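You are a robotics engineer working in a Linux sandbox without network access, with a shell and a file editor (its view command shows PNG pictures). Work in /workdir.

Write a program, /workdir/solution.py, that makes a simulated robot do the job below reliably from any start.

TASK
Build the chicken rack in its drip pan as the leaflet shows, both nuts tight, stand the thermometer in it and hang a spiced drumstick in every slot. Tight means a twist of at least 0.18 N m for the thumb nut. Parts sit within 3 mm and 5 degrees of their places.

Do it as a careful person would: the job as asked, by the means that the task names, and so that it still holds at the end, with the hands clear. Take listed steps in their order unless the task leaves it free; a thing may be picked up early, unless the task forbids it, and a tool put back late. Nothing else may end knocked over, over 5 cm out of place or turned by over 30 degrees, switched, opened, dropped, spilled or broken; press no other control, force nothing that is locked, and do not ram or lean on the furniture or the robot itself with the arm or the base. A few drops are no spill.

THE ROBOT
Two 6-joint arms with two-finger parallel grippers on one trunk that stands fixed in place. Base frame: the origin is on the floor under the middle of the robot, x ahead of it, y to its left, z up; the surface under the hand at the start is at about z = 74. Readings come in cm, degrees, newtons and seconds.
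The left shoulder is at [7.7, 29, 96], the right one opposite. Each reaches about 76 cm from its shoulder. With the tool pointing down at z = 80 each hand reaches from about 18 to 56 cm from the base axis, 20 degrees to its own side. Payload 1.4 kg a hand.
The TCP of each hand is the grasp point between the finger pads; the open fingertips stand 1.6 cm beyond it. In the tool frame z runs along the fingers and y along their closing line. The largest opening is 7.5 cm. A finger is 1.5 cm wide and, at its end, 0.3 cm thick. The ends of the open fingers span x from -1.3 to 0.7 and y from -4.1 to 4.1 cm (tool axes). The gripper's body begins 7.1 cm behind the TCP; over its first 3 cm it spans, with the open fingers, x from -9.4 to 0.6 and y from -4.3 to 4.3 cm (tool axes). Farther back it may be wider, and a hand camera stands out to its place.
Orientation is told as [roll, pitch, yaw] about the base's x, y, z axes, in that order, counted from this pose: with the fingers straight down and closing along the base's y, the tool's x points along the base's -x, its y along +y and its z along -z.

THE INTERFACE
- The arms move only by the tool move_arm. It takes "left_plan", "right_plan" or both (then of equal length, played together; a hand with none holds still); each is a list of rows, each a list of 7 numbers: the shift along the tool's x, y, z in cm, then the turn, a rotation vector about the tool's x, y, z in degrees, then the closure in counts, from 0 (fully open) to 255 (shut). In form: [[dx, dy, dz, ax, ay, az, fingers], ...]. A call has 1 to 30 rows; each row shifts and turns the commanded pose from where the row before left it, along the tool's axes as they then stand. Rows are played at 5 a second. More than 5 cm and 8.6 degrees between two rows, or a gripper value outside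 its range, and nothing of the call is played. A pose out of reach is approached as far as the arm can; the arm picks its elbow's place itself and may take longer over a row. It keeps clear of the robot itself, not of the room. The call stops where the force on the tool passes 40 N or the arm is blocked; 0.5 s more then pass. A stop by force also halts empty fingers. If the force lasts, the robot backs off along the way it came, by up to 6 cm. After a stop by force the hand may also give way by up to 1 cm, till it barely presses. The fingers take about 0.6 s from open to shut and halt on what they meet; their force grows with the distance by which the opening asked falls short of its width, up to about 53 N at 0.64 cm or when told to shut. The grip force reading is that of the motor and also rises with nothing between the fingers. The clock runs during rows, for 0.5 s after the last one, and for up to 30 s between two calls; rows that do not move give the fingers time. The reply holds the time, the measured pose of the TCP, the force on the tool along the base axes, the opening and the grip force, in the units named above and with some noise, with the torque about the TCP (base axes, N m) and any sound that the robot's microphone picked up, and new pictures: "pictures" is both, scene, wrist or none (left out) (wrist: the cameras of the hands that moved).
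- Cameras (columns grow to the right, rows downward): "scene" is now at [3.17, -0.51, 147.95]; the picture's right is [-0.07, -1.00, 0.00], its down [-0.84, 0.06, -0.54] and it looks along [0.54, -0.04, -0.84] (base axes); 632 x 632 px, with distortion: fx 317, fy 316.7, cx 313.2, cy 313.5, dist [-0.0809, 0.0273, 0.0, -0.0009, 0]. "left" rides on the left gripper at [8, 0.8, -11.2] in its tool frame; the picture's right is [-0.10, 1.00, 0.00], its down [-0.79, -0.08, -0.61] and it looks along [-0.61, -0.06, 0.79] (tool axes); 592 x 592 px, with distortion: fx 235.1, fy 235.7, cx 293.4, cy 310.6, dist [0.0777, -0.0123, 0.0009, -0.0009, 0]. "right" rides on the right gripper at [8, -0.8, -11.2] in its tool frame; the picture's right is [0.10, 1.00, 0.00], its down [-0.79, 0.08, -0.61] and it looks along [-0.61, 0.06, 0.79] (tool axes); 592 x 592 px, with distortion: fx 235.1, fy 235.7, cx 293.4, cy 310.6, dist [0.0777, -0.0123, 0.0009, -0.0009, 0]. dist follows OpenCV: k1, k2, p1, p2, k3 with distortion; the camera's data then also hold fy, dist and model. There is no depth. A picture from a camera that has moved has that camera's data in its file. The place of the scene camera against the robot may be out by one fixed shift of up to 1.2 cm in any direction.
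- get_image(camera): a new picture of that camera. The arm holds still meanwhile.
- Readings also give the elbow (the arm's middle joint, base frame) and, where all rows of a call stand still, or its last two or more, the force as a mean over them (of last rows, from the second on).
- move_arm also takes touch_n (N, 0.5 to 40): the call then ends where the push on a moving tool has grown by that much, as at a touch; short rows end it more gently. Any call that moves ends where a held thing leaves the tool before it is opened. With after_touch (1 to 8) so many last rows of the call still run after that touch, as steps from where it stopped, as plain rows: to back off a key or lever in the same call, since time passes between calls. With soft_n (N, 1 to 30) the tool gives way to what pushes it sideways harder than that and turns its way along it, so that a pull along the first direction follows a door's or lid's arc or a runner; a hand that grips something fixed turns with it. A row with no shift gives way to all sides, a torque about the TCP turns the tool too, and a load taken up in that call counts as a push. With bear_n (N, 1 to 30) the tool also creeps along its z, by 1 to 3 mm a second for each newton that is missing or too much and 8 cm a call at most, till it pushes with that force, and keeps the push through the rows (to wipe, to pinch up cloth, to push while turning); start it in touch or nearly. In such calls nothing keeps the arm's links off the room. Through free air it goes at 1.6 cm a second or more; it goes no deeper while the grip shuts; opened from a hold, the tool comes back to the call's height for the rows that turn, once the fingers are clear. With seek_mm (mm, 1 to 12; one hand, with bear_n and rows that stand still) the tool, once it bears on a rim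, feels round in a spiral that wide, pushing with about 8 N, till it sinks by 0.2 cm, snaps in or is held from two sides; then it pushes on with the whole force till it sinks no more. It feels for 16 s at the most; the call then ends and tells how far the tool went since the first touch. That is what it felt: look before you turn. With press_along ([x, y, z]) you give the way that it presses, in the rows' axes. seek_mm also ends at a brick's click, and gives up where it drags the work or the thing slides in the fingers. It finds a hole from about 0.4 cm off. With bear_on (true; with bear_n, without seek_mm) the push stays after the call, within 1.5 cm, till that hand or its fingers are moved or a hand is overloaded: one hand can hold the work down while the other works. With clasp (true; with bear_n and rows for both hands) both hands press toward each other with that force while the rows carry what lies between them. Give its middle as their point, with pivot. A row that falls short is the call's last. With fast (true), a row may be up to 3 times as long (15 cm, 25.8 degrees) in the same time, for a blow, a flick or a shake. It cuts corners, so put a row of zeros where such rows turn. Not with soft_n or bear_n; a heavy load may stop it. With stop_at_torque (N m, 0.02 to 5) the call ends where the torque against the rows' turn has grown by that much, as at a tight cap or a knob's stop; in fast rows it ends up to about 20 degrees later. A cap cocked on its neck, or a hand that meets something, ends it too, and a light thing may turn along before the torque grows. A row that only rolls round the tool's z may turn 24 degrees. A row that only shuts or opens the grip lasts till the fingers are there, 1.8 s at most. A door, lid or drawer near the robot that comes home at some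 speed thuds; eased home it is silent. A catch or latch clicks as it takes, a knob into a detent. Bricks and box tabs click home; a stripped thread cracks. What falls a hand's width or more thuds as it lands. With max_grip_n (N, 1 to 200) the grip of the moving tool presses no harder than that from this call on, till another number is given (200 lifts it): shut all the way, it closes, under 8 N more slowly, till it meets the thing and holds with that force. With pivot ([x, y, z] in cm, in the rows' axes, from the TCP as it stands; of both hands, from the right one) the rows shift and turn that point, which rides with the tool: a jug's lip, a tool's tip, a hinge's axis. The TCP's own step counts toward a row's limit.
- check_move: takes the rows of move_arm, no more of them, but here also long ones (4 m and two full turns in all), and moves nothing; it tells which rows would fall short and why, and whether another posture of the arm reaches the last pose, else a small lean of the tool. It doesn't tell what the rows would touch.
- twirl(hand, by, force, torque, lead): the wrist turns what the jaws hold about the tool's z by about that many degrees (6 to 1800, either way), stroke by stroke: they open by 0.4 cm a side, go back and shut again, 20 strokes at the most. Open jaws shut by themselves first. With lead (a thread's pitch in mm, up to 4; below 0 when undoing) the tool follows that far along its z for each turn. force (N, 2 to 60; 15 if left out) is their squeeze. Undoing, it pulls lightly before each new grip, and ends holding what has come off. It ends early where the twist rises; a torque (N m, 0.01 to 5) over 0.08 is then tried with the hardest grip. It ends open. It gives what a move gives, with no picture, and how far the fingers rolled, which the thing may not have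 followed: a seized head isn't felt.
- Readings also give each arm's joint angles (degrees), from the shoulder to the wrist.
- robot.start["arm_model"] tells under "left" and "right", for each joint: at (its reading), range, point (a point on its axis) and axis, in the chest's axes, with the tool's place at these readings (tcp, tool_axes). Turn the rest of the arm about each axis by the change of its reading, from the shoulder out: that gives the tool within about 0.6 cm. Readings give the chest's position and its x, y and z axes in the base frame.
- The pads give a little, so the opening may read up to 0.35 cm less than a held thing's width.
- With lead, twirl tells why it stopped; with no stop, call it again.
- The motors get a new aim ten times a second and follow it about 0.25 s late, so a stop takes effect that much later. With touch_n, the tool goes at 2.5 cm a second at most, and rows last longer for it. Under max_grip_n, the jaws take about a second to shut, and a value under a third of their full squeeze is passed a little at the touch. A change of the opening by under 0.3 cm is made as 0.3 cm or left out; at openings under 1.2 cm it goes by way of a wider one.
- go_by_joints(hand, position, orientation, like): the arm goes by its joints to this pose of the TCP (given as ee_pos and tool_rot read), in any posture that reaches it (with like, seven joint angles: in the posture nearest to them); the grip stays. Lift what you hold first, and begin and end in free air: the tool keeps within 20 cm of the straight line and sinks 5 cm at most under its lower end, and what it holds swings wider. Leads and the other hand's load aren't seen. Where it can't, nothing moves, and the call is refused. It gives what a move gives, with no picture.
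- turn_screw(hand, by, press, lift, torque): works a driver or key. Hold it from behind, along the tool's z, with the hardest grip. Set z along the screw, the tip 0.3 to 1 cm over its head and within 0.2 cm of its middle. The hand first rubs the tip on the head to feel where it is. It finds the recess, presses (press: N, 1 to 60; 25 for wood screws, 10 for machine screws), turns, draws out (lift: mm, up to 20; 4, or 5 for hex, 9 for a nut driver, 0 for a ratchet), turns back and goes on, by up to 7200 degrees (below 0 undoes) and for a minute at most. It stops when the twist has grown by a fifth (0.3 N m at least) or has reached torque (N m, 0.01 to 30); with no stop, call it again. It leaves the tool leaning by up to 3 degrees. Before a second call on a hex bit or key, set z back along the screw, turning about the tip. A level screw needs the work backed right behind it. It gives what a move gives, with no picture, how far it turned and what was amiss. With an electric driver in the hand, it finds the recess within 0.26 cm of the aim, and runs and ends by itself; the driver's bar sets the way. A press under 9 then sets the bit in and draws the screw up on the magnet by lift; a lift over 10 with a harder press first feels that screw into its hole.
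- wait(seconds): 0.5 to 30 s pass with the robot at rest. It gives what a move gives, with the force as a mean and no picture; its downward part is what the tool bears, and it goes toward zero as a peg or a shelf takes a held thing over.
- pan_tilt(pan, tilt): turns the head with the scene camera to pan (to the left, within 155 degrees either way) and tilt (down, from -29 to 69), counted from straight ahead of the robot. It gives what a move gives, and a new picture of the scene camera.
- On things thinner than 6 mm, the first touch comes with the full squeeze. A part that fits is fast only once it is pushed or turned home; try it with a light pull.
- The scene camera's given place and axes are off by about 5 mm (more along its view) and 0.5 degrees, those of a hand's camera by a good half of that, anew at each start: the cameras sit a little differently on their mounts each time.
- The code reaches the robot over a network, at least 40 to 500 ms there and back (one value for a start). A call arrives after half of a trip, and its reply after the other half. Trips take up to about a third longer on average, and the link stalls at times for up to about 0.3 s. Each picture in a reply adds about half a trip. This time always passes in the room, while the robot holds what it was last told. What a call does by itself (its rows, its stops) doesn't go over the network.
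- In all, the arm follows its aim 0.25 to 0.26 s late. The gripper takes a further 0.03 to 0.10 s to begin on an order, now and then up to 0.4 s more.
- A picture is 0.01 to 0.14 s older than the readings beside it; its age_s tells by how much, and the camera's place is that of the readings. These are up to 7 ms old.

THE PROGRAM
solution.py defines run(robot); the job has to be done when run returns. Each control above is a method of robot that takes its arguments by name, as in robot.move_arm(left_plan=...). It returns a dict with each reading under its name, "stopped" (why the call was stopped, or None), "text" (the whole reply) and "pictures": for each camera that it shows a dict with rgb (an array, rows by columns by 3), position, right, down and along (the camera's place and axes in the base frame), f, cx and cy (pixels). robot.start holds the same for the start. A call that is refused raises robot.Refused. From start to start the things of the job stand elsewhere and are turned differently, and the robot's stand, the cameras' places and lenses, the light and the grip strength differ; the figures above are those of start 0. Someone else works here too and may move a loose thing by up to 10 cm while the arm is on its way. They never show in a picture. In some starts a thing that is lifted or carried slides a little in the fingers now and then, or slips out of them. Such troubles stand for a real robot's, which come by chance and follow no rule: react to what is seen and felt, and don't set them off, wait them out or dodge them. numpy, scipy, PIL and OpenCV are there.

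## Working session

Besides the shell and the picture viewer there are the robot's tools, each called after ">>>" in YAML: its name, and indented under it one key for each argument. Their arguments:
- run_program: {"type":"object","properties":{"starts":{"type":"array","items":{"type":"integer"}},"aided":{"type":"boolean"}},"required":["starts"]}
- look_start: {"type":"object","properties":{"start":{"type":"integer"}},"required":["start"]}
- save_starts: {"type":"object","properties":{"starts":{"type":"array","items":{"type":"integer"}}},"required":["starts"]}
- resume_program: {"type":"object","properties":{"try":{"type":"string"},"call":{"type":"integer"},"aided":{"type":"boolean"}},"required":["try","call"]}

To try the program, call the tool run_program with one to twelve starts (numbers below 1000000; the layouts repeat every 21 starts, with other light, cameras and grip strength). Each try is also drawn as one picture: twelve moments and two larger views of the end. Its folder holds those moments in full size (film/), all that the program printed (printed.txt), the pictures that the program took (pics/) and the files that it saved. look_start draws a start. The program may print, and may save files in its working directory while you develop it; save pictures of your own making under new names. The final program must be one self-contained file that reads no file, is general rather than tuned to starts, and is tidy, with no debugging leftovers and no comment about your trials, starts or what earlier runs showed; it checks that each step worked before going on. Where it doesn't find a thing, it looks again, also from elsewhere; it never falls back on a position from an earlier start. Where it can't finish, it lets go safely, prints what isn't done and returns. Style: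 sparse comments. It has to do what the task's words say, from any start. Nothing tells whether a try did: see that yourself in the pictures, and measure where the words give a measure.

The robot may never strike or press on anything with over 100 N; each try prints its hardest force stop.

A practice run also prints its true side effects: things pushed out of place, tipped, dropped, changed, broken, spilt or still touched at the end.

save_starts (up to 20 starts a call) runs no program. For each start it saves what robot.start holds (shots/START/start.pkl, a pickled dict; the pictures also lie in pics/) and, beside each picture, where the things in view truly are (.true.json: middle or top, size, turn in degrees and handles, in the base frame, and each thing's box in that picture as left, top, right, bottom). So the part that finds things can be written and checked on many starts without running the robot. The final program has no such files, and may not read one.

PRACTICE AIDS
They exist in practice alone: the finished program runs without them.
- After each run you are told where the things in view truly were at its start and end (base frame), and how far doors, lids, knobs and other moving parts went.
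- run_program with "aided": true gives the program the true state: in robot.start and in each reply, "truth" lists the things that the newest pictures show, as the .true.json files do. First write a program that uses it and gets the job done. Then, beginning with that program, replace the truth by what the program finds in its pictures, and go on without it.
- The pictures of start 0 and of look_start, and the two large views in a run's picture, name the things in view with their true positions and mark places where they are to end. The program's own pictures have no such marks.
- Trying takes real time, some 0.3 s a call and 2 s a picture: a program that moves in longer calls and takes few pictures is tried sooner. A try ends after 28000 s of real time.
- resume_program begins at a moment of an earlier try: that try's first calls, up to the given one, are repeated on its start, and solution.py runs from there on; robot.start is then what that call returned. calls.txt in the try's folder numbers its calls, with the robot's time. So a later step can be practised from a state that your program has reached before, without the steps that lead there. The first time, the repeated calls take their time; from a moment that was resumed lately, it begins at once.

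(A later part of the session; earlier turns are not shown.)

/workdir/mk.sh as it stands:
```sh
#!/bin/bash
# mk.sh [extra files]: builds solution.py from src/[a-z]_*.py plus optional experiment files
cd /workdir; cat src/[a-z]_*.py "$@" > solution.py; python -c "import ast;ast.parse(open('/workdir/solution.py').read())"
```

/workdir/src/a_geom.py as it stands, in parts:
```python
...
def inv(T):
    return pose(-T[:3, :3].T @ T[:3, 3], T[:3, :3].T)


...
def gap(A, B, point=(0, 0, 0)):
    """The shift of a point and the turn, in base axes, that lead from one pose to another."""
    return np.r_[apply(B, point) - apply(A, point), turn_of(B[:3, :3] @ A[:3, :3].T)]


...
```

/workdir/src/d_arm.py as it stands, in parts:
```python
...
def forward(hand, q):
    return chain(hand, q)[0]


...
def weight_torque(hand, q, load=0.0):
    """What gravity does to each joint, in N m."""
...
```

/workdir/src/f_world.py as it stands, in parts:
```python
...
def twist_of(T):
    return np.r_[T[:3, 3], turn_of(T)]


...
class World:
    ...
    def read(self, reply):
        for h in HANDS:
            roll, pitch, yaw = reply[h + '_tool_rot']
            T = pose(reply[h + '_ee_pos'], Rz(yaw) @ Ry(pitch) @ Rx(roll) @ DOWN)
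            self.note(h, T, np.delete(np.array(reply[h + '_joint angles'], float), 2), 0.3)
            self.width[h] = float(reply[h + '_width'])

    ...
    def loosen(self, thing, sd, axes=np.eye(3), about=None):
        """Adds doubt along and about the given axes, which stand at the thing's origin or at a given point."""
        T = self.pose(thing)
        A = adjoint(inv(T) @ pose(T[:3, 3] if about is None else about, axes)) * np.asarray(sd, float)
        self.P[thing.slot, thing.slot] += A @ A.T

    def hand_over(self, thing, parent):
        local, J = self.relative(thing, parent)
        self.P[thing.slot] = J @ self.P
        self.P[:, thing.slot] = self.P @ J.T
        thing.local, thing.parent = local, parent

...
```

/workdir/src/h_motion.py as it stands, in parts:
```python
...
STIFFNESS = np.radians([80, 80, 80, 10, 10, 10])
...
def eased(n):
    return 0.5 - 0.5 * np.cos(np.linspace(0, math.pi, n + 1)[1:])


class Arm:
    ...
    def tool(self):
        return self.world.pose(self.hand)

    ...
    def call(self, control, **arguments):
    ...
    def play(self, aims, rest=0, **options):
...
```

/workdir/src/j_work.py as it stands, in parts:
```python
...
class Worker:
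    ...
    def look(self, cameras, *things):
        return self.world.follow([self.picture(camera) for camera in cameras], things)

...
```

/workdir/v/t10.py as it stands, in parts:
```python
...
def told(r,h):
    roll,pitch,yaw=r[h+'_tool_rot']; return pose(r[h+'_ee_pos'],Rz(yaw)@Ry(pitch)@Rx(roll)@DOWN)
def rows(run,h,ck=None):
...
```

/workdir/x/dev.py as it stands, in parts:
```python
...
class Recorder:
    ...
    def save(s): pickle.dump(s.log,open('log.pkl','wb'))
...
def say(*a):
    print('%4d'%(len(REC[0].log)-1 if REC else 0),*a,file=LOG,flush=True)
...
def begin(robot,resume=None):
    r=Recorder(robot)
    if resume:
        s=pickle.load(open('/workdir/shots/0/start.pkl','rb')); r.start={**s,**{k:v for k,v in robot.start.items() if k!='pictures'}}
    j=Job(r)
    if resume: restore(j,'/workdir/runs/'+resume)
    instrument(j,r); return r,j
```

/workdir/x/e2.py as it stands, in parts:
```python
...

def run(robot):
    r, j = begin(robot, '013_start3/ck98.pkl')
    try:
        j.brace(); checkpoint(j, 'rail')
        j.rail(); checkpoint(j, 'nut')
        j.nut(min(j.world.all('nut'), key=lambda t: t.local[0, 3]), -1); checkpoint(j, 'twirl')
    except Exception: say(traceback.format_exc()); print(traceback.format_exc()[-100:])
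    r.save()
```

```bash
cd /workdir && ls runs runs/016_start3 | head -60 && cat runs/016_start3/dbg.txt | cut -c1-220 | tail -90
```

```text
runs:
002_start1
003_start18
004_start18
005_start18
006_start8
007_start10
008_start10
009_start18
009_start39
009_start60
010_start18
010_start3
011_start3
012_start3
013_start3
014_start3
015_start3
016_start3

runs/016_start3:
calls.txt
ck173.pkl
ck257.pkl
ck296.pkl
dbg.txt
film
film.png
log.pkl
pics
printed.txt
solution.py
   0 PLAN brace 0s left w 1.2 at [57. 40. 76.] q [-12.  49.  98.  -5.  84.  -8.] to [ 52. -11.  77.] q [ 46.  76.  37.  36. 115.  35.] cost 1.6 1.5
   7 see l inn 0.12 ra9 d3 | br 1.00 moved 0.02/0.0 [-0.11  0.07  0.03]
  10 see l inn 0.07 ra9 d | br 1.00 moved 0.01/0.0 [-0.11  0.08  0.03]
  16 SLOW [-0.25 -0.29  0.04] [-0.17 -0.23  0.02] [-0.1  -0.17  0.02] [-0.09 -0.15  0.03] [-0.08 -0.14  0.03] [0.11 0.07 0.1 ]
  17 see l inn 0.08 ra9 d | br 1.00 moved 0.01/0.0 [-0.11  0.09  0.03]
  18 jaws (0, 200) 1.1 55.6
  24 see lr inn 0.12 0.05 up9 up8 ra7 d8875999999 | pa 0.94 moved 0.01/0.1 | br 0.92 moved 0.05/0.5 [ 0.06  0.04 -0.06]
  27 see lr inn 0.09 0.02 up9 up8 ra7 d9884979999 | pa 0.92 moved 0.01/0.0 | br 0.94 moved 0.03/0.3 [ 0.05 -0.01  0.02]
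  27   way [ 0.04  0.17 -0.13  0.67 -0.04  0.22]
  31 see lr inn 0.23 0.03 up9 up8 ra8 d9989295999 | pa 0.94 moved 0.01/0.0 | br 0.79 moved 0.00/0.1 [0.02 0.02 0.05]
  31   way [-0.07 -0.1   0.    0.33 -0.53  0.09]
  34 see lr inn 0.12 0.02 up9 up8 ra9 d9799695999 | pa 0.93 moved 0.01/0.0 | br 0.87 moved 0.02/0.1 [ 0.04  0.03 -0.  ]
  34   over [ 0.06  0.05  0.03 -0.1  -0.53  0.27] [-2.5  2.4 -0.7]
  35   down [ 0.15 -0.18 -0.3  -0.22 -0.16  0.08] [-1.7  3.1 -0.3]
  36   down [ 0.18 -0.16 -0.29 -0.21 -0.22 -0.01] [ 2.1 -2.7 -0.7]
  39 see lr inn 0.21 0.03 up9 up8 ra9 d9689786999 | pa 0.91 moved 0.01/0.0 | br 0.92 moved 0.01/0.1 [ 0.05 -0.01 -0.  ]
  39   over [-0.03 -0.03 -0.61  0.11  0.22 -0.13] [ 2.  -2.7 -1. ]
  45 SLOW [-0.03 -0.03 -0.61] [-0.07  0.02 -0.43] [-0.1   0.04 -0.41] [-0.08  0.03 -0.4 ] [-0.07  0.02 -0.4 ] [-0.08  0.03 -0.4 ] [-0.1   0.04 -0.38]
  47 see lr inn 0.01 0.04 up9 up8 ra9 d9698695999 | pa 0.91 moved 0.01/0.0 | br 0.92 moved 0.01/0.1 [-0.01 -0.01  0.03]
  47   over [-0.08  0.01 -0.41  0.25  0.08  0.15] [ 0.6 -0.8 -1.6]
  53 SLOW [-0.08  0.01 -0.41] [-0.05 -0.   -0.36] [-0.03  0.17 -0.34] [-0.03  0.16 -0.31] [-0.04  0.15 -0.3 ] [-0.07  0.14 -0.25] [-0.1  -0.02 -0.24]
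  55 see lr inn 0.05 0.02 up9 up8 ra9 d9695686999 | pa 0.91 moved 0.01/0.0 | br 0.81 moved 0.07/0.4 [-0.07  0.01  0.01]
  55   over [-0.14  0.02 -0.29  0.18 -0.22  0.19] [ 0.2  0.1 -2.6]
  57   down [ 0.12 -0.14 -0.43 -0.2  -0.17 -0.43] [-4.   3.2 -0.6]
  59 see lr inn 0.12 0.04 up9 up8 ra9 d8679796999 | pa 0.90 moved 0.01/0.0 | br 0.91 moved 0.09/0.1 [-0.09 -0.02  0.02]
  59   seen [-0.05 -0.11 -0.46 -0.11  0.13 -0.58]
  66 SLOW [-0.04 -0.42  0.45] [-0.03 -0.21 -0.06] [-0.17  0.13 -0.09] [-0.06  0.14  0.02] [-0.04  0.12  0.04] [ 0.   -0.06  0.13]
  68 see lr inn 0.08 0.16 up8 ra6 d7969 | pa 0.89 moved 0.04/0.0 | br 0.80 moved 0.04/0.1 [-0.15 -0.01  0.06]
  68   rest [-0.05 -0.02  0.06  1.01  0.2  -0.19]
  75 see lr inn 0.15 0.02 up8 ra5 d6988978 | pa 0.89 moved 0.03/0.0 | br 0.88 moved 0.42/3.5 [ 0.05 -0.02 -0.16]
  75 seated [ 0.15 -0.01  2.64 -2.66 -2.27 -0.21]
  75 CHECKPOINT 173 rail
  75 PLAN rail 0s left w 0.8 at [39. 30. 76.] q [  0.  23. 141. -15.  89.  -2.] to [ 40. -10.  91.] q [ 53.  49.  53.  57. 113.  45.] cost 1.9 0.9
  85 see l inn 0.12 pa7 up8 br8 d97979 | ra 0.95 moved 0.02/0.1 [-0.14 -0.02  0.04]
  88 see l inn 0.00 pa8 up8 br9 d8969 | ra 0.90 moved 0.01/0.0 [-0.13 -0.01  0.04]
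  92 see l inn 0.05 pa8 up9 d788 | ra 0.84 moved 0.02/0.0 [-0.11  0.    0.04]
  93 jaws (0, 200) 0.95 56.3
 101 see lr inn 0.10 0.08 up9 br9 d8899686599 | pa 0.95 moved 0.02/0.0 | ra 0.82 moved 0.06/0.1 [0.06 0.04 0.06]
 104 see lr inn 0.09 0.03 up9 br9 d8999978899 | pa 0.93 moved 0.01/0.0 | ra 0.87 moved 0.00/0.0 [ 0.02 -0.    0.06]
 104   over [-0.33  0.   -0.37  0.56  1.35 -0.42] [ 2.1 -2.3 -1.6]
 110 SLOW [-0.33  0.   -0.37] [-0.22  0.06 -0.39] [-0.22  0.06 -0.39] [-0.11  0.11 -0.4 ] [-0.01 -0.   -0.37] [-0.1   0.11 -0.37] [-0.12  0.15 -0.35]
 112 see lr inn 0.05 0.04 up8 br9 d7998788999 | pa 0.93 moved 0.01/0.0 | ra 0.84 moved 0.01/0.0 [0.08 0.01 0.05]
 112   over [-0.15  0.16 -0.37  1.15  0.56 -0.1 ] [ 1.1 -2.2 -2. ]
 118 SLOW [-0.15  0.16 -0.37] [-0.12  0.18 -0.36] [-0.09  0.14 -0.36] [-0.09  0.13 -0.34] [-0.01 -0.02 -0.29] [-0.06 -0.07 -0.26] [-0.13  0.09 -0.22]
 120 see lr inn 0.02 0.03 up8 br9 d7899785899 | pa 0.93 moved 0.01/0.0 | ra 0.85 moved 0.00/0.0 [ 0.08  0.   -0.01]
 120   over [-0.14  0.1  -0.23  0.89  0.12 -0.33] [ 2.4 -3.3 -1.6]
 126 SLOW [-0.14  0.1  -0.23] [-0.12  0.05 -0.22] [-0.1   0.05 -0.21] [-0.09 -0.01 -0.2 ] [-0.08  0.08 -0.17] [ 0.08 -0.11  0.04] [-0.09  0.13  0.04]
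 128 see lr inn 0.19 0.04 up8 br9 d8898795599 | pa 0.93 moved 0.01/0.0 | ra 0.86 moved 0.00/0.1 [ 0.1   0.09 -0.02]
 128   over [-0.22  0.3   0.03  1.08 -0.05  0.07] [ 1.1 -0.2 -3.1]
 134 SLOW [-0.22  0.3   0.03] [-0.2   0.29  0.1 ] [-0.16  0.16  0.15] [-0.11  0.08  0.16] [-0.04  0.    0.17] [-0.04 -0.    0.17] [-0.04  0.    0.18]
 135   dip [-0.09  0.1  -0.74  1.73  0.54 -0.05] [-0.8  2.  -3.5]
 137 see lr inn 0.08 0.04 up8 br9 d799996899 | pa 0.95 moved 0.01/0.0 | ra 0.88 moved 0.01/0.0 [-0.01  0.03  0.04]
 137   seen [-0.12  0.11 -0.8   1.81  0.61 -0.22]
 142 see lr inn 0.07 0.11 up7 bl9 up9 br9 d9999868 | pa 0.78 moved 0.01/0.0 | ra 0.84 moved 0.01/0.2 [-0.    0.03  0.04]
 142   over [-0.05  0.03 -0.77  0.51  0.62 -0.09] [ 1.4 -2.4 -2.9]
 148 see lr inn 0.03 0.06 up7 bl9 up8 br9 d9999877 | pa 0.81 moved 0.02/0.0 | ra 0.86 moved 0.00/0.0 [0.01 0.09 0.07]
 148   over [-0.04 -0.   -0.13 -0.13  0.16 -0.06] [ 1.  -1.3 -2.4]
 149   dip [-0.04  0.07 -0.85  0.75  0.77 -0.01] [-2.5  3.2 -3.4]
 151 see lr inn 0.04 0.04 up7 bl9 up8 br9 d9998877 | pa 0.80 moved 0.01/0.0 | ra 0.88 moved 0.01/0.2 [ 0.08  0.07 -0.  ]
 151   seen [-0.05  0.05 -0.96  0.78  1.01 -0.05]
 154 see lr inn 0.02 0.02 up7 bl9 up8 br9 d9998977 | pa 0.77 moved 0.00/0.0 | ra 0.84 moved 0.00/0.0 [0.05 0.1  0.07]
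 159 see lr inn 0.13 0.04 up8 up7 nu7 bl9 br9 d9999978 | pa 0.75 moved 0.01/0.0 | ra 0.83 moved 0.24/0.2 [0.04 0.   0.06]
 159 seated upright [13.45 -0.02  0.36 -0.13  0.04 -0.02]
 159 seated upright [-13.45   0.03   0.36   0.     0.04  -0.02]
 159 seated brace [ 0.05  0.01  2.69 -3.87 -2.18 -0.23]
 159 seated rail [-0.06  0.   15.26  0.05  0.11 -0.19]
 159 CHECKPOINT 257 nut
 159 PLAN nut 1s right w 3.0 at [ 41. -56.  76.] q [-32.  54.  78.  49.  90. -63.] to [31. -9. 92.] q [35. 19. 97. 65. 89. 35.] cost 0.7 0.7
 165 see r inn 0.08 pa9 up8 br8 nu9 th7 d79899 | nu 1.00 moved 0.03/0.0
 167 see r inn 0.05 pa8 up9 br6 nu9 th6 d9987 | nu 1.00 moved 0.02/0.0
 173 SLOW [ 0.16 -0.1   0.15] [-0.62  0.34 -0.32] [-0.16 -0.06 -0.34] [-0.29  0.09 -0.27] [-0.13  0.06 -0.28] [-0.06 -0.01 -0.07]
 174 see r inn 0.07 pa8 up8 br6 nu6 d6887 | nu 1.00 moved 0.01/0.0
 175 jaws (0, 200) 2.7 55.5
 182 see rl inn 0.06 0.11 up8 ra8 nu8 bl9 br9 th9 d9999999985 | pa 0.96 moved 0.01/0.0 | nu 0.77 moved 0.11/0.2
 185 see rl inn 0.04 0.05 up8 ra8 bl9 br9 d9999999985 | pa 0.95 moved 0.01/0.0 | nu 0.98 moved 0.01/0.1
 185   over [ 0.12  0.12 -0.14 -0.3  -0.12  0.03] [0.3 0.1 0.4]
 190 see rl inn 0.02 0.03 up8 ra8 bl9 br9 d9999999996 | pa 0.95 moved 0.00/0.0 | nu 0.79 moved 0.01/0.2
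 190   over [ 0.04  0.02  0.08 -0.01 -0.46  0.49] [ 1.   1.3 -0.1]
 191   dip [-0.19 -0.13 -0.17 -0.93  0.94  0.52] [-0.2 -0.1  3.3]
 193 see rl inn 0.03 0.03 up8 ra8 bl9 br9 d9999999985 | pa 0.94 moved 0.01/0.0 | nu 0.96 moved 0.00/0.1
 193   seen [-0.22 -0.15 -0.16 -1.02  1.04  0.52]
 194 press 4 [-0.22 -0.17  1.08 -1.08  1.07  0.58] [-0.4 -0.7  7. ]
 195 press 8 [-0.21 -0.16  1.02 -1.18  1.07  0.68] [-1.2 -0.4 11.4]
 196 press 0 [-0.21 -0.16  1.04 -1.17  1.07  0.69] [0.9 0.  8.4]
 198 see rl inn 0.05 0.04 up8 ra8 bl9 br9 d9999999996 | pa 0.95 moved 0.00/0.0 | nu 0.98 moved 0.00/0.1
 198 nut [-0.22 -0.15  1.09 -1.12  1.25  0.64]
 198 CHECKPOINT 296 twirl
```

View /workdir/start0/pics/000_scene.png

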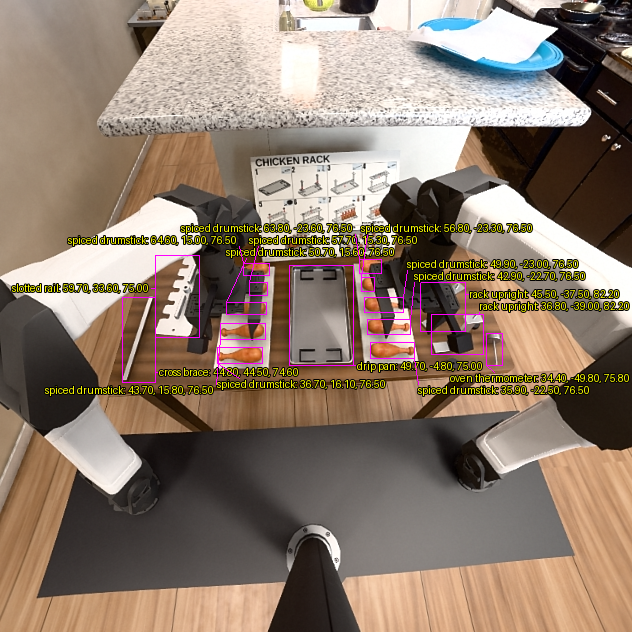

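```bash
cd /workdir && python - <<'E'
s=open('x/e2.py').read()
s=s[:s.index('def run(robot)')]
open('x/job.py','w').write(s)
E
cat > x/e3.py <<'E'

def run(robot):
    r, j = begin(robot, '016_start3/ck296.pkl')
    w = j.world; arm = j.arms['right']; thing = arm.load
    try:
        say(arm.tool[:3, 3], arm.q)
        w.hand_over(thing, j.pan)
        for k, kw in enumerate([dict(by=180, lead=1.0, force=15), dict(by=360, lead=1.0, force=15), dict(by=720, lead=1.0, force=15)]):
            arm.call('twirl', hand='right', **kw)
            say(arm.reply['text'])
            say(arm.tool[:3, 3], arm.q, arm.force)
            w.loosen(thing, (.15, .15, .3, 1, 1, 1))
            j.look(['right', 'left'], j.pan, thing); say('nut', twist_of(thing.local), 'pan', twist_of(j.pan.local))
    except Exception: say(traceback.format_exc()); print(traceback.format_exc()[-100:])
    r.save()
E
./mk.sh x/dev.py x/job.py x/e3.py
```

```text
(no output)
```

>>> resume_program:
  try: "016_start3"
  call: 296
  aided: true

```text
start 3: the program ran to its end; ended at 536 s after 9 calls; force stops 0; side effects: none; picture: runs/017_start3/film.png
truly, at the start (base frame, cm): drip pan middle [44.9, -10.4, 75.0], turned 87.0 degrees; rack upright middle [33.7, -47.5, 82.2], turned -79.0 degrees; rack upright middle [40.3, -46.7, 82.2], turned -92.0 degrees; cross brace middle [49.4, 39.4, 74.6], turned -87.0 degrees; slotted rail middle [43.9, 29.3, 75.0], turned -93.0 degrees; oven thermometer middle [27.2, -47.7, 75.8], turned 6.0 degrees; spiced drumstick middle [32.9, 14.6, 76.5], turned 176.0 degrees; spiced drumstick middle [39.9, 14.1, 76.5], turned 176.0 degrees; spiced drumstick middle [46.9, 13.7, 76.5], turned 176.0 degrees; spiced drumstick middle [53.9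, 13.2, 76.5], turned 176.0 degrees; spiced drumstick middle [60.9, 12.8, 76.5], turned 176.0 degrees; spiced drumstick middle [31.8, -28.9, 76.5], turned -5.0 degrees; spiced drumstick middle [38.7, -29.5, 76.5], turned -5.0 degrees; spiced drumstick middle [45.7, -30.2, 76.5], turned -5.0 degrees; spiced drumstick middle [52.7, -30.8, 76.5], turned -5.0 degrees; spiced drumstick middle [59.6, -31.4, 76.5], turned -5.0 degrees
truly, at the end (base frame, cm): drip pan middle [44.9, -10.4, 75.0], turned 87.0 degrees; rack upright middle [31.4, -9.6, 82.6], turned -93.0 degrees; rack upright middle [58.3, -11.2, 82.6], turned -93.0 degrees; cross brace middle [44.9, -10.4, 76.8], turned -94.0 degrees; slotted rail middle [44.8, -10.4, 90.2], turned -94.0 degrees; oven thermometer middle [27.2, -47.7, 75.8], turned 6.0 degrees; spiced drumstick middle [32.9, 14.6, 76.5], turned 176.0 degrees; spiced drumstick middle [39.9, 14.1, 76.5], turned 176.0 degrees; spiced drumstick middle [46.9, 13.7, 76.5], turned 176.0 degrees; spiced drumstick middle [53.9, 13.2, 76.5], turned 176.0 degrees; spiced drumstick middle [60.9, 12.8, 76.5], turned 176.0 degrees; spiced drumstick middle [31.8, -28.9, 76.5], turned -5.0 degrees; spiced drumstick middle [38.7, -29.5, 76.5], turned -5.0 degrees; spiced drumstick middle [45.7, -30.2, 76.5], turned -5.0 degrees; spiced drumstick middle [52.7, -30.8, 76.5], turned -5.0 degrees; spiced drumstick middle [59.6, -31.4, 76.5], turned -5.0 degrees
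```

```bash
cd /workdir && grep -v '^left_\|^chest\|^head\|elbow' runs/017_start3/dbg.txt | cut -c1-400; v/py v/show.py 017_start3 480 2:upright1,0,0,16:70 5:upright1,0,0,16:70 8:upright1,0,0,16:70 3:upright1,0,0,16:50:x 6:upright1,0,0,16:50:x 9:upright1,0,0,16:50:x
```

```text
   0 [30.19 -9.44 92.99] [35.49 18.52 94.99 68.02 90.32 34.86]
   1 TEXT the grip shut on nothing ['heard: thud, thud', 'fingers rolled: 60.0', 'strokes: 1', 'stopped: the grip shut on nothing']
   1 time: 526.1
right_ee_pos: [30.93, -8.6, 92.78]
right_tool_rot: [2.1, 1.0, 123.9]
right_force: [0.4, 0.6, -0.9]
right_mean force: [0.48, 0.43, 0.0]
right_ft_torque: [-0.02, -0.03, -0.01]
right_width: 0.0
right_grasp_force: 43.5
right_joint angles: [48.3, 17.1, 0.0, 96.9, 68.1, 90.4, -75.5]
heard: thud, thud
fingers rolled: 60.0
strokes: 1
stopped: the grip shut on nothing
   1 [30.68 -9.11 92.54] [ 48.03  17.43  97.87  69.95  90.84 -75.73] [ 0.4  0.6 -0.9]
   3 see rl inn 0.03 0.06 up8 br8 ra8 bl7 d99999985 | pa 0.85 moved 0.03/0.0 | nu 0.46 moved 2.91/2.5
   3 nut [-15.04  -2.52  17.55   0.08   0.76 -25.74] pan [ 43.96 -10.08  73.95  -0.01   0.    -3.13]
   4 TEXT the jaws are shut, and hold nothing ['fingers rolled: 0.0', 'strokes: 0', 'stopped: the jaws are shut, and hold nothing']
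   4 time: 530.7
right_ee_pos: [30.92, -8.61, 92.77]
right_tool_rot: [2.1, 1.0, 123.9]
right_force: [1.3, -0.3, 0.8]
right_mean force: [0.06, 0.25, 0.35]
right_ft_torque: [0.01, 0.0, 0.0]
right_width: 0.0
right_grasp_force: 43.6
right_joint angles: [48.3, 17.1, 0.0, 97.0, 68.1, 90.4, -75.5]
fingers rolled: 0.0
strokes: 0
stopped: the jaws are shut, and hold nothing
   4 [30.63 -9.17 92.56] [ 48.11  17.36  97.96  70.08  90.96 -75.77] [ 1.3 -0.3  0.8]
   6 see rl inn 0.04 0.04 up9 br7 ra8 bl7 d99999985 | pa 0.85 moved 0.01/0.0 | nu 0.47 moved 0.18/0.5
   6 nut [-15.01  -2.37  17.45  -0.24   1.02 -25.49] pan [ 43.96 -10.08  73.95  -0.01   0.    -3.11]
   7 TEXT the jaws are shut, and hold nothing ['fingers rolled: 0.0', 'strokes: 0', 'stopped: the jaws are shut, and hold nothing']
   7 time: 535.0
right_ee_pos: [30.9, -8.61, 92.76]
right_tool_rot: [2.1, 1.0, 123.9]
right_force: [0.6, 0.6, -0.2]
right_mean force: [0.32, 0.05, 0.17]
right_ft_torque: [-0.03, 0.0, -0.03]
right_width: 0.0
right_grasp_force: 43.1
right_joint angles: [48.3, 17.1, 0.0, 97.0, 68.1, 90.4, -75.5]
fingers rolled: 0.0
strokes: 0
stopped: the jaws are shut, and hold nothing
   7 [30.61 -9.18 92.55] [ 48.13  17.35  97.99  70.08  90.96 -75.77] [ 0.6  0.6 -0.2]
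   9 see rl inn 0.03 0.03 up9 br7 ra8 bl7 d99999985 | pa 0.85 moved 0.00/0.0 | nu 0.49 moved 1.47/4.6
   9 nut [-14.33  -2.54  18.74  -0.38  -1.62 -29.29] pan [ 43.96 -10.08  73.95  -0.01   0.    -3.1 ]
```

View /workdir/v/a.png

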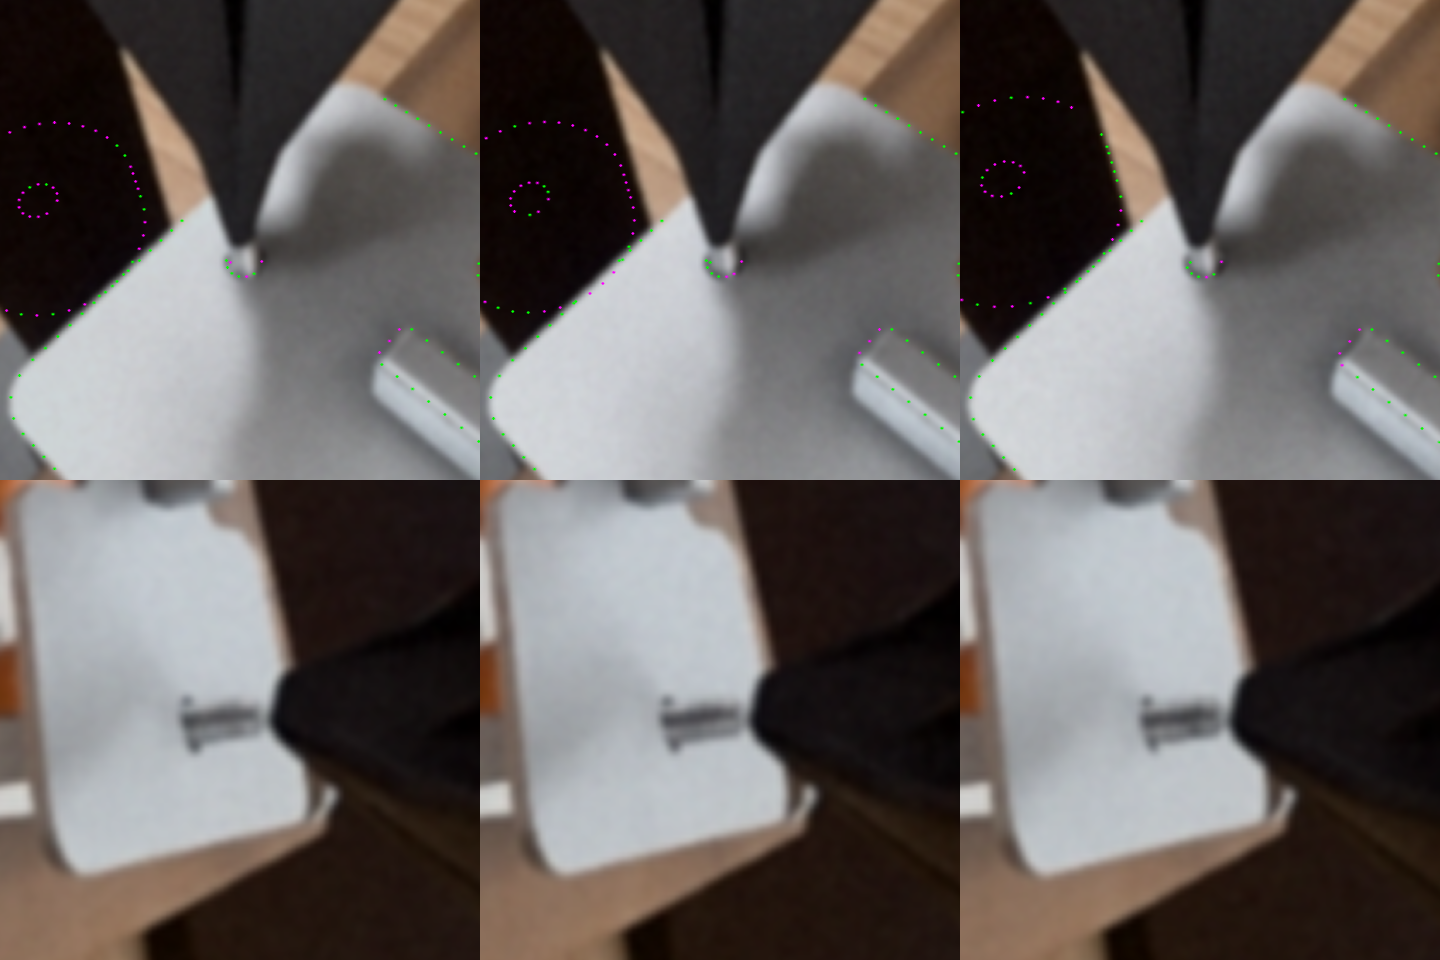

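```bash
cd /workdir
cat v/hyst.py; cat > v/t11.py <<'E'
exec(open('/workdir/v/t10.py').read().split("if __name__")[0])
D=rows('016_start3','left','013_start3/ck98')
for d in D:
    if 8<=d['i']<=17 or 102<=d['i']<=136: print(d['i'],d['n'],'d',d['d'],'lead',d['lead'])
E
v/py v/t11.py
```

```text
from meas import *
from m_up import drum
exec(open('m_pan.py').read().split('if __name__')[0])
R=pickle.load(open('../runs/006_start8/rec.pkl','rb'))
q0=R[0][0]
for i in list(range(0,63,3))+list(range(64,79,2)):
    r=R[i]; print(i,r[0]-q0,'meas-cmd',r[1]-r[0],r[2])
print()
for i in (91,111,131): r=R[i]; print(i,'meas-cmd',r[1]-r[0],r[2])
par,_=pickle.load(open('up.pkl','rb')); d=drum(par)
p=pan(dict(cr=1.15,rz=1.9,c=13.42,a=1.47,a2=1.82,a3=1.8,g=1.47,e=5.42,f=.32,h=1,b=5.08,b2=5.44))[0][0]
L=pickle.load(open('../runs/006_start8/log.pkl','rb'))
objs=[(p,pose((42.4,-2.9,74),Rz(1)))]+[(d,pose(t['centre'],Rz(t['yaw'])@Rx(96))) for t in L[0]['truth'] if 'drum' in t['name']]
for f in sorted(glob.glob('../runs/006_start8/pics/*right.png'))[1:]:
    v=V(f); coarse(v,objs[:1]); refine(v,objs,use=lambda o:(o[:,9]>=0)&(o[:,10]!=3)); report(v)
8 6 d [-0.07  4.29 -1.96 -1.8   0.49  0.42] lead [-0.43  1.5  -1.62 -0.49  0.51  0.36]
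9 2 d [ 0.04  0.05  0.02 -0.76 -0.16 -0.11] lead [-0.48  1.45 -1.45 -0.71 -0.77 -0.74]
11 6 d [ 0.8   4.24 -2.67 -0.86  0.03 -0.39] lead [ 0.15  1.63 -1.54 -0.86  0.08 -0.48]
12 2 d [ 0.02  0.13 -0.12 -0.17  0.42  0.64] lead [ 0.13  1.64 -1.25 -1.5   0.99  0.35]
13 2 d [ 0.08  0.07 -0.06 -0.16  0.37  0.  ] lead [ 0.05  1.66 -1.04 -1.39  0.88 -0.93]
14 2 d [-0.    0.   -0.   -0.    0.03 -0.08] lead [ 0.06  1.66 -0.91 -1.34  1.05 -1.07]
15 2 d [ 0.    0.02 -0.03  0.03 -0.09 -0.46] lead [ 0.06  1.64 -0.75 -1.37  1.25 -0.73]
16 2 d [-0.55  0.1  -0.06 -0.63 -0.15  0.33] lead [-0.49  1.61 -0.82 -0.75 -0.85  0.47]
102 6 d [  0.53  -4.97  14.4  -10.53   2.39  -0.22] lead [ 0.15 -3.54  1.51 -3.4   2.07 -0.62]
105 2 d [ 0.04 -0.1   0.17 -0.09  0.55  0.1 ] lead [ 0.11 -3.37  1.1  -3.08  2.02  0.09]
106 2 d [-0.02 -0.01 -0.01  0.01 -0.01 -0.02] lead [ 0.13 -3.29  0.95 -2.97  2.35 -0.02]
107 2 d [ 0.03 -0.06  0.11 -0.11  0.51 -0.01] lead [ 0.09 -3.23  0.81 -2.85  1.93 -0.09]
108 2 d [-0.02  0.07 -0.23 -0.16  0.    0.01] lead [ 0.12 -3.36  1.02 -2.8   1.95 -0.23]
109 2 d [ 0.02 -0.11  0.22  0.15 -0.04 -0.12] lead [ 0.1  -3.15  0.71 -1.19  1.99 -0.22]
110 2 d [ 0.01 -0.03  0.    0.11  0.08  0.05] lead [ 0.09 -3.24  0.69 -2.53  1.93  0.12]
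113 2 d [ 0.05  0.1  -0.2   0.17  0.2   0.15] lead [ 0.04 -3.36  0.88 -3.1   1.8   0.32]
114 2 d [-0.02 -0.16  0.31 -0.39 -0.08 -0.12] lead [ 0.06 -3.1   0.54 -2.64  1.1   0.4 ]
115 2 d [-0.01 -0.03  0.02 -0.02 -0.03  0.06] lead [ 0.07 -3.2   0.51 -2.86  0.98  0.43]
116 2 d [ 0.04 -0.07  0.   -0.38  0.03  0.  ] lead [ 0.03 -3.18  0.49 -2.59  1.07  0.47]
117 2 d [ 0.08 -0.03  0.01  0.02  0.    0.14] lead [-0.04 -3.2   0.48 -0.82  1.47  0.35]
118 2 d [-0.06 -0.2   0.26  0.09 -0.02 -0.4 ] lead [ 0.02 -3.02  0.21 -0.47  1.99 -0.39]
121 2 d [ 0.02  0.04 -0.1   0.12  0.06  0.29] lead [-0.   -3.18  0.31 -2.31  2.12  0.39]
122 2 d [ 0.02 -0.04  0.03 -0.06  0.08 -0.01] lead [-0.03 -3.15  0.25 -2.5   2.14  0.48]
123 2 d [ 0.03 -0.13  0.22 -0.14  0.11  0.33] lead [-0.06 -3.05  0.02 -2.55  2.09  0.21]
124 2 d [-0.04 -0.03 -0.02  0.01 -0.05 -0.54] lead [-0.02 -3.09  0.03 -2.75  2.18 -0.53]
125 2 d [ 0.04 -0.28  0.04 -0.54  0.15  0.09] lead [-0.06 -2.82 -0.01 -2.37  2.05  0.41]
126 2 d [ 0.02 -0.14  0.24  0.57  0.18  0.23] lead [-0.08 -2.68 -0.25 -0.62  1.85  0.32]
129 2 d [-0.04  0.01 -0.1   0.46 -0.1  -0.04] lead [-0.04 -2.7  -0.15 -3.34  0.65 -0.44]
130 2 d [ 0.03 -0.08  0.03 -0.37 -0.23 -0.07] lead [-0.07 -2.64 -0.2  -3.01  0.2  -0.59]
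131 2 d [-0.04  0.04 -0.15 -0.14 -0.09 -0.14] lead [-0.04 -2.7  -0.04 -3.02  1.75 -0.52]
132 2 d [ 0.02  0.01 -0.02 -0.2   0.09  0.08] lead [-0.05 -2.72 -0.02 -2.84  1.93  0.16]
133 2 d [-0.03  0.01 -0.05  0.02 -0.01 -0.03] lead [-0.03 -2.74  0.03 -2.99  2.09  0.3 ]
134 2 d [ 0.    0.   -0.03  0.03  0.    0.  ] lead [-0.03 -2.76  0.06 -3.02  2.19  0.43]
135 5 d [0.08 1.97 0.01 0.   0.08 0.02] lead [-0.1  -0.19  0.07 -2.14  2.08  0.42]
```

```bash
cd /workdir && cat > x/e4.py <<'E'

def run(robot):
    r, j = begin(robot)
    w = j.world; arm = j.arms['right']; h = 'right'; rng = np.random.default_rng(1)
    try:
        frame = w.told[h] @ inv(forward(h, w.q[h])); q0 = w.q[h] + [-10, 0, 0, -10, 5, 0]
        f = np.array([.37, .5, .5, .48, .55, .5]) + np.array([0, .14, .11, .06, .2, 0]) * abs(weight_torque(h, q0) / STIFFNESS)
        def go(Q, rest=1):
            t0 = time.time(); arm.play([frame @ forward(h, q) for q in Q], rest); return time.time() - t0
        go(np.linspace(w.q[h], q0, 6))
        s = np.array([1, 1, -1, 1, 1, 1])
        plans = {
            'approach': lambda q: [q - s * (f + 1.2)] * 2 + [q - s * (f + 1.2) + t * s * (2 * f + 1.2) for t in eased(4)],
            'quick': lambda q: [q - s * (f + 1.0)] * 2 + [q + s * f],
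            'tiny': lambda q: [q - s * (f * 1.7 + 0.1)] * 2 + [q + s * f],
            'dither1': lambda q: [q + s * f * a * (-1) ** k for k, a in enumerate(np.linspace(3, 0.5, 16))] + [q],
            'dither2': lambda q: [q + s * f * a * (-1) ** k for k, a in enumerate(np.linspace(2.2, 0.6, 12)) for _ in (0, 1)] + [q],
        }
        for name, plan in plans.items():
            E, G, T = [], [], []
            for k in range(10):
                q = q0 + rng.uniform(-0.25, 0.25, 6)
                T.append(go(plan(q))); E.append(w.q[h] - q); G.append(gap(frame @ forward(h, q), w.told[h]))
            say(name, 'mean', np.mean(E, 0), 'sd', np.std(E, 0), 'tip sd', np.std(G, 0).round(3), 'wall %.1f' % np.mean(T))
        for name, n in (('ramp', 16),):
            go(plans['approach'](q0)); a = w.q[h]
            for k in range(n):
                go([q0 + s * (f + 0.07 * k)], 0); say(name, k, s * (w.q[h] - a))
        for amp in (1.0, 1.4, 1.8):
            go(plans['approach'](q0)); a = w.q[h]
            for k in range(6):
                q = w.q[h]; go([q + s * f * (amp + 0.3), q + 0.3 * s * f], 0); say('kick', amp, s * (w.q[h] - q))
    except Exception: say(traceback.format_exc()); print(traceback.format_exc()[-100:])
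    r.save()
E
./mk.sh x/dev.py x/job.py x/e4.py
```

```text
(no output)
```

>>> run_program:
  starts: [3,18]
  aided: true

```text
start 3: the program ran to its end; ended at 210 s after 89 calls; force stops 0; side effects: none; picture: runs/018_start3/film.png
truly, at the start (base frame, cm): drip pan middle [44.9, -10.4, 75.0], turned 87.0 degrees; rack upright middle [33.7, -47.5, 82.2], turned -79.0 degrees; rack upright middle [40.3, -46.7, 82.2], turned -92.0 degrees; cross brace middle [49.4, 39.4, 74.6], turned -87.0 degrees; slotted rail middle [43.9, 29.3, 75.0], turned -93.0 degrees; oven thermometer middle [27.2, -47.7, 75.8], turned 6.0 degrees; spiced drumstick middle [32.9, 14.6, 76.5], turned 176.0 degrees; spiced drumstick middle [39.9, 14.1, 76.5], turned 176.0 degrees; spiced drumstick middle [46.9, 13.7, 76.5], turned 176.0 degrees; spiced drumstick middle [53.9, 13.2, 76.5], turned 176.0 degrees; spiced drumstick middle [60.9, 12.8, 76.5], turned 176.0 degrees; spiced drumstick middle [31.8, -28.9, 76.5], turned -5.0 degrees; spiced drumstick middle [38.7, -29.5, 76.5], turned -5.0 degrees; spiced drumstick middle [45.7, -30.2, 76.5], turned -5.0 degrees; spiced drumstick middle [52.7, -30.8, 76.5], turned -5.0 degrees; spiced drumstick middle [59.6, -31.4, 76.5], turned -5.0 degrees
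truly, at the end (base frame, cm): drip pan middle [44.9, -10.4, 75.0], turned 87.0 degrees; rack upright middle [33.7, -47.5, 82.2], turned -79.0 degrees; rack upright middle [40.3, -46.7, 82.2], turned -92.0 degrees; cross brace middle [49.4, 39.4, 74.6], turned -87.0 degrees; slotted rail middle [43.9, 29.3, 75.0], turned -93.0 degrees; oven thermometer middle [27.2, -47.7, 75.8], turned 6.0 degrees; spiced drumstick middle [32.9, 14.6, 76.5], turned 176.0 degrees; spiced drumstick middle [39.9, 14.1, 76.5], turned 176.0 degrees; spiced drumstick middle [46.9, 13.7, 76.5], turned 176.0 degrees; spiced drumstick middle [53.9, 13.2, 76.5], turned 176.0 degrees; spiced drumstick middle [60.9, 12.8, 76.5], turned 176.0 degrees; spiced drumstick middle [31.8, -28.9, 76.5], turned -5.0 degrees; spiced drumstick middle [38.7, -29.5, 76.5], turned -5.0 degrees; spiced drumstick middle [45.7, -30.2, 76.5], turned -5.0 degrees; spiced drumstick middle [52.7, -30.8, 76.5], turned -5.0 degrees; spiced drumstick middle [59.6, -31.4, 76.5], turned -5.0 degrees

start 18: the program ran to its end; ended at 198 s after 89 calls; force stops 0; side effects: none; picture: runs/018_start18/film.png
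truly, at the start (base frame, cm): drip pan middle [37.3, -1.6, 75.0], turned -89.0 degrees; rack upright middle [25.3, -45.1, 82.2], turned -70.0 degrees; rack upright middle [43.4, -42.5, 82.2], turned -77.0 degrees; cross brace middle [44.3, 45.6, 74.6], turned -91.0 degrees; slotted rail middle [46.4, 34.6, 75.0], turned -93.0 degrees; oven thermometer middle [63.8, -45.3, 75.8], turned 141.0 degrees; spiced drumstick middle [24.4, 19.3, 76.5], turned 177.0 degrees; spiced drumstick middle [31.4, 19.0, 76.5], turned 177.0 degrees; spiced drumstick middle [38.4, 18.6, 76.5], turned 177.0 degrees; spiced drumstick middle [45.4, 18.3, 76.5], turned 177.0 degrees; spiced drumstick middle [52.4, 18.0, 76.5], turned 177.0 degrees; spiced drumstick middle [26.5, -26.1, 76.5], turned 1.0 degrees; spiced drumstick middle [33.5, -26.0, 76.5], turned 1.0 degrees; spiced drumstick middle [40.5, -25.9, 76.5], turned 1.0 degrees; spiced drumstick middle [47.5, -25.7, 76.5], turned 1.0 degrees; spiced drumstick middle [54.5, -25.6, 76.5], turned 1.0 degrees
truly, at the end (base frame, cm): drip pan middle [37.3, -1.6, 75.0], turned -89.0 degrees; rack upright middle [25.3, -45.1, 82.2], turned -70.0 degrees; rack upright middle [43.4, -42.5, 82.2], turned -77.0 degrees; cross brace middle [44.3, 45.6, 74.6], turned -91.0 degrees; slotted rail middle [46.4, 34.6, 75.0], turned -93.0 degrees; oven thermometer middle [63.8, -45.3, 75.8], turned 141.0 degrees; spiced drumstick middle [24.4, 19.3, 76.5], turned 177.0 degrees; spiced drumstick middle [31.4, 19.0, 76.5], turned 177.0 degrees; spiced drumstick middle [38.4, 18.6, 76.5], turned 177.0 degrees; spiced drumstick middle [45.4, 18.3, 76.5], turned 177.0 degrees; spiced drumstick middle [52.4, 18.0, 76.5], turned 177.0 degrees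; spiced drumstick middle [26.5, -26.1, 76.5], turned 1.0 degrees; spiced drumstick middle [33.5, -26.0, 76.5], turned 1.0 degrees; spiced drumstick middle [40.5, -25.9, 76.5], turned 1.0 degrees; spiced drumstick middle [47.5, -25.7, 76.5], turned 1.0 degrees; spiced drumstick middle [54.5, -25.6, 76.5], turned 1.0 degrees
```

```bash
cd /workdir; cat runs/018_*/dbg.txt
```

```text
  11 approach mean [ 0.01  0.23  0.17 -0.1  -0.14 -0.15] sd [0.05 0.07 0.11 0.08 0.04 0.1 ] tip sd [0.03 0.03 0.03 0.03 0.05 0.07] wall 1.5
  21 quick mean [ 0.    0.15  0.21 -0.14 -0.18 -0.17] sd [0.08 0.14 0.21 0.18 0.14 0.11] tip sd [0.03 0.02 0.04 0.13 0.13 0.1 ] wall 1.2
  31 tiny mean [ 0.22  0.25  0.17  0.   -0.11  0.02] sd [0.12 0.17 0.23 0.15 0.13 0.14] tip sd [0.06 0.09 0.05 0.15 0.12 0.17] wall 1.1
  41 dither1 mean [ 0.2   0.53 -0.2   0.22  0.06  0.21] sd [0.06 0.1  0.16 0.1  0.09 0.16] tip sd [0.04 0.03 0.04 0.09 0.09 0.19] wall 3.1
  51 dither2 mean [0.19 0.21 0.02 0.11 0.03 0.17] sd [0.05 0.08 0.1  0.08 0.05 0.08] tip sd [0.04 0.04 0.03 0.05 0.08 0.09] wall 4.1
  53 ramp 0 [ 0.    0.   -0.    0.    0.01  0.02]
  54 ramp 1 [0.01 0.06 0.3  0.13 0.05 0.12]
  55 ramp 2 [0.08 0.1  0.38 0.24 0.04 0.2 ]
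  56 ramp 3 [0.27 0.21 0.27 0.23 0.22 0.2 ]
  57 ramp 4 [0.3  0.26 0.31 0.27 0.31 0.15]
  58 ramp 5 [0.3  0.28 0.36 0.3  0.31 0.15]
  59 ramp 6 [0.35 0.3  0.39 0.3  0.3  0.19]
  60 ramp 7 [0.56 0.54 0.69 0.58 0.58 0.5 ]
  61 ramp 8 [0.61 0.53 0.69 0.68 0.7  0.65]
  62 ramp 9 [0.62 0.57 0.73 0.69 0.7  0.66]
  63 ramp 10 [0.65 0.57 0.76 0.7  0.7  0.7 ]
  64 ramp 11 [0.68 0.58 0.77 0.7  0.71 0.73]
  65 ramp 12 [0.88 0.79 0.73 0.78 0.92 0.74]
  66 ramp 13 [0.88 0.78 0.74 0.79 0.95 0.74]
  67 ramp 14 [1.1  0.79 0.78 0.84 0.96 0.86]
  68 ramp 15 [1.12 0.81 0.79 0.83 0.96 0.87]
  70 kick 1.0 [ 0.32  0.19 -0.01 -0.02  0.18  0.04]
  71 kick 1.0 [ 0.15  0.14  0.02 -0.01  0.06  0.05]
  72 kick 1.0 [ 0.14  0.19 -0.01  0.02  0.02 -0.04]
  73 kick 1.0 [ 0.09  0.12  0.   -0.02 -0.02 -0.  ]
  74 kick 1.0 [ 0.07  0.11  0.01 -0.01 -0.02  0.05]
  75 kick 1.0 [ 0.12  0.2   0.11  0.09  0.02 -0.06]
  77 kick 1.4 [0.33 0.41 0.17 0.08 0.19 0.04]
  78 kick 1.4 [0.22 0.48 0.17 0.07 0.1  0.03]
  79 kick 1.4 [ 0.25  0.26  0.02  0.01  0.12 -0.03]
  80 kick 1.4 [ 0.22  0.37  0.03  0.02  0.09 -0.04]
  81 kick 1.4 [ 0.17  0.19 -0.   -0.06  0.08 -0.02]
  82 kick 1.4 [0.26 0.22 0.07 0.05 0.12 0.06]
  84 kick 1.8 [0.42 1.01 0.54 0.18 0.39 0.05]
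  85 kick 1.8 [0.29 0.47 0.06 0.05 0.18 0.03]
  86 kick 1.8 [0.18 0.65 0.37 0.17 0.   0.  ]
  87 kick 1.8 [0.22 0.59 0.21 0.07 0.05 0.03]
  88 kick 1.8 [ 0.25  0.84  0.61  0.33  0.21 -0.01]
  89 kick 1.8 [0.31 0.71 0.4  0.27 0.23 0.05]
  11 approach mean [ 0.04  0.31  0.15 -0.03 -0.27 -0.04] sd [0.06 0.18 0.26 0.19 0.14 0.07] tip sd [0.05 0.06 0.05 0.1  0.15 0.05] wall 1.6
  21 quick mean [ 0.16  0.02  0.46 -0.21 -0.14 -0.05] sd [0.12 0.12 0.27 0.18 0.09 0.1 ] tip sd [0.07 0.05 0.11 0.06 0.11 0.11] wall 1.2
  31 tiny mean [ 0.15 -0.08  0.47 -0.13 -0.1  -0.04] sd [0.11 0.18 0.16 0.09 0.07 0.11] tip sd [0.07 0.08 0.11 0.17 0.09 0.09] wall 1.1
  41 dither1 mean [-0.    0.21  0.47 -0.1   0.05 -0.09] sd [0.06 0.16 0.23 0.15 0.11 0.14] tip sd [0.06 0.06 0.09 0.1  0.16 0.16] wall 3.1
  51 dither2 mean [-0.15 -0.    0.57 -0.24 -0.08 -0.23] sd [0.09 0.22 0.24 0.14 0.04 0.13] tip sd [0.05 0.07 0.08 0.15 0.1  0.07] wall 4.4
  53 ramp 0 [ 0.02 -0.01 -0.   -0.04  0.05  0.02]
  54 ramp 1 [ 0.03 -0.02 -0.02 -0.03  0.05  0.02]
  55 ramp 2 [ 0.11 -0.05 -0.02 -0.    0.07  0.11]
  56 ramp 3 [ 0.11 -0.04  0.02  0.03  0.06  0.11]
  57 ramp 4 [0.28 0.33 0.26 0.4  0.32 0.12]
  58 ramp 5 [0.23 0.34 0.46 0.59 0.34 0.28]
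  59 ramp 6 [0.25 0.34 0.48 0.6  0.35 0.32]
  60 ramp 7 [0.26 0.34 0.49 0.61 0.35 0.32]
  61 ramp 8 [0.26 0.38 0.55 0.63 0.35 0.33]
  62 ramp 9 [0.27 0.38 0.56 0.63 0.35 0.33]
  63 ramp 10 [0.61 0.92 0.86 0.81 0.65 0.39]
  64 ramp 11 [0.63 0.97 0.9  1.04 0.74 0.4 ]
  65 ramp 12 [0.64 0.98 0.99 1.   0.73 0.42]
  66 ramp 13 [0.7  0.95 0.99 1.02 0.73 0.39]
  67 ramp 14 [0.76 1.01 1.04 1.   0.74 0.45]
  68 ramp 15 [0.78 1.01 1.06 1.01 0.74 0.47]
  70 kick 1.0 [-0.05 -0.02  0.   -0.03  0.07 -0.04]
  71 kick 1.0 [-0.1   0.02  0.01 -0.02  0.01 -0.  ]
  72 kick 1.0 [-0.11  0.    0.02  0.03 -0.   -0.03]
  73 kick 1.0 [-0.09  0.03  0.04  0.02 -0.    0.01]
  74 kick 1.0 [ 0.09  0.01 -0.02 -0.    0.06 -0.  ]
  75 kick 1.0 [ 0.03  0.09  0.01 -0.01 -0.04  0.02]
  77 kick 1.4 [-0.13  0.64  0.16  0.1   0.01  0.04]
  78 kick 1.4 [-0.03  0.19  0.01  0.02  0.08 -0.04]
  79 kick 1.4 [-0.05  0.27  0.03  0.    0.01 -0.05]
  80 kick 1.4 [-0.02  0.17 -0.04 -0.03  0.01  0.06]
  81 kick 1.4 [ 0.08  0.16  0.01 -0.01  0.   -0.02]
  82 kick 1.4 [-0.    0.21 -0.01  0.04  0.01 -0.01]
  84 kick 1.8 [-0.22  0.5  -0.03  0.06 -0.01 -0.03]
  85 kick 1.8 [ 0.03  0.54 -0.   -0.01  0.04  0.08]
  86 kick 1.8 [-0.04  0.4  -0.03 -0.05  0.05 -0.04]
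  87 kick 1.8 [-0.04  0.49  0.02  0.1   0.04  0.03]
  88 kick 1.8 [ 0.03  0.36 -0.03 -0.01  0.06  0.01]
  89 kick 1.8 [-0.03  0.45  0.04  0.03  0.09 -0.05]
```

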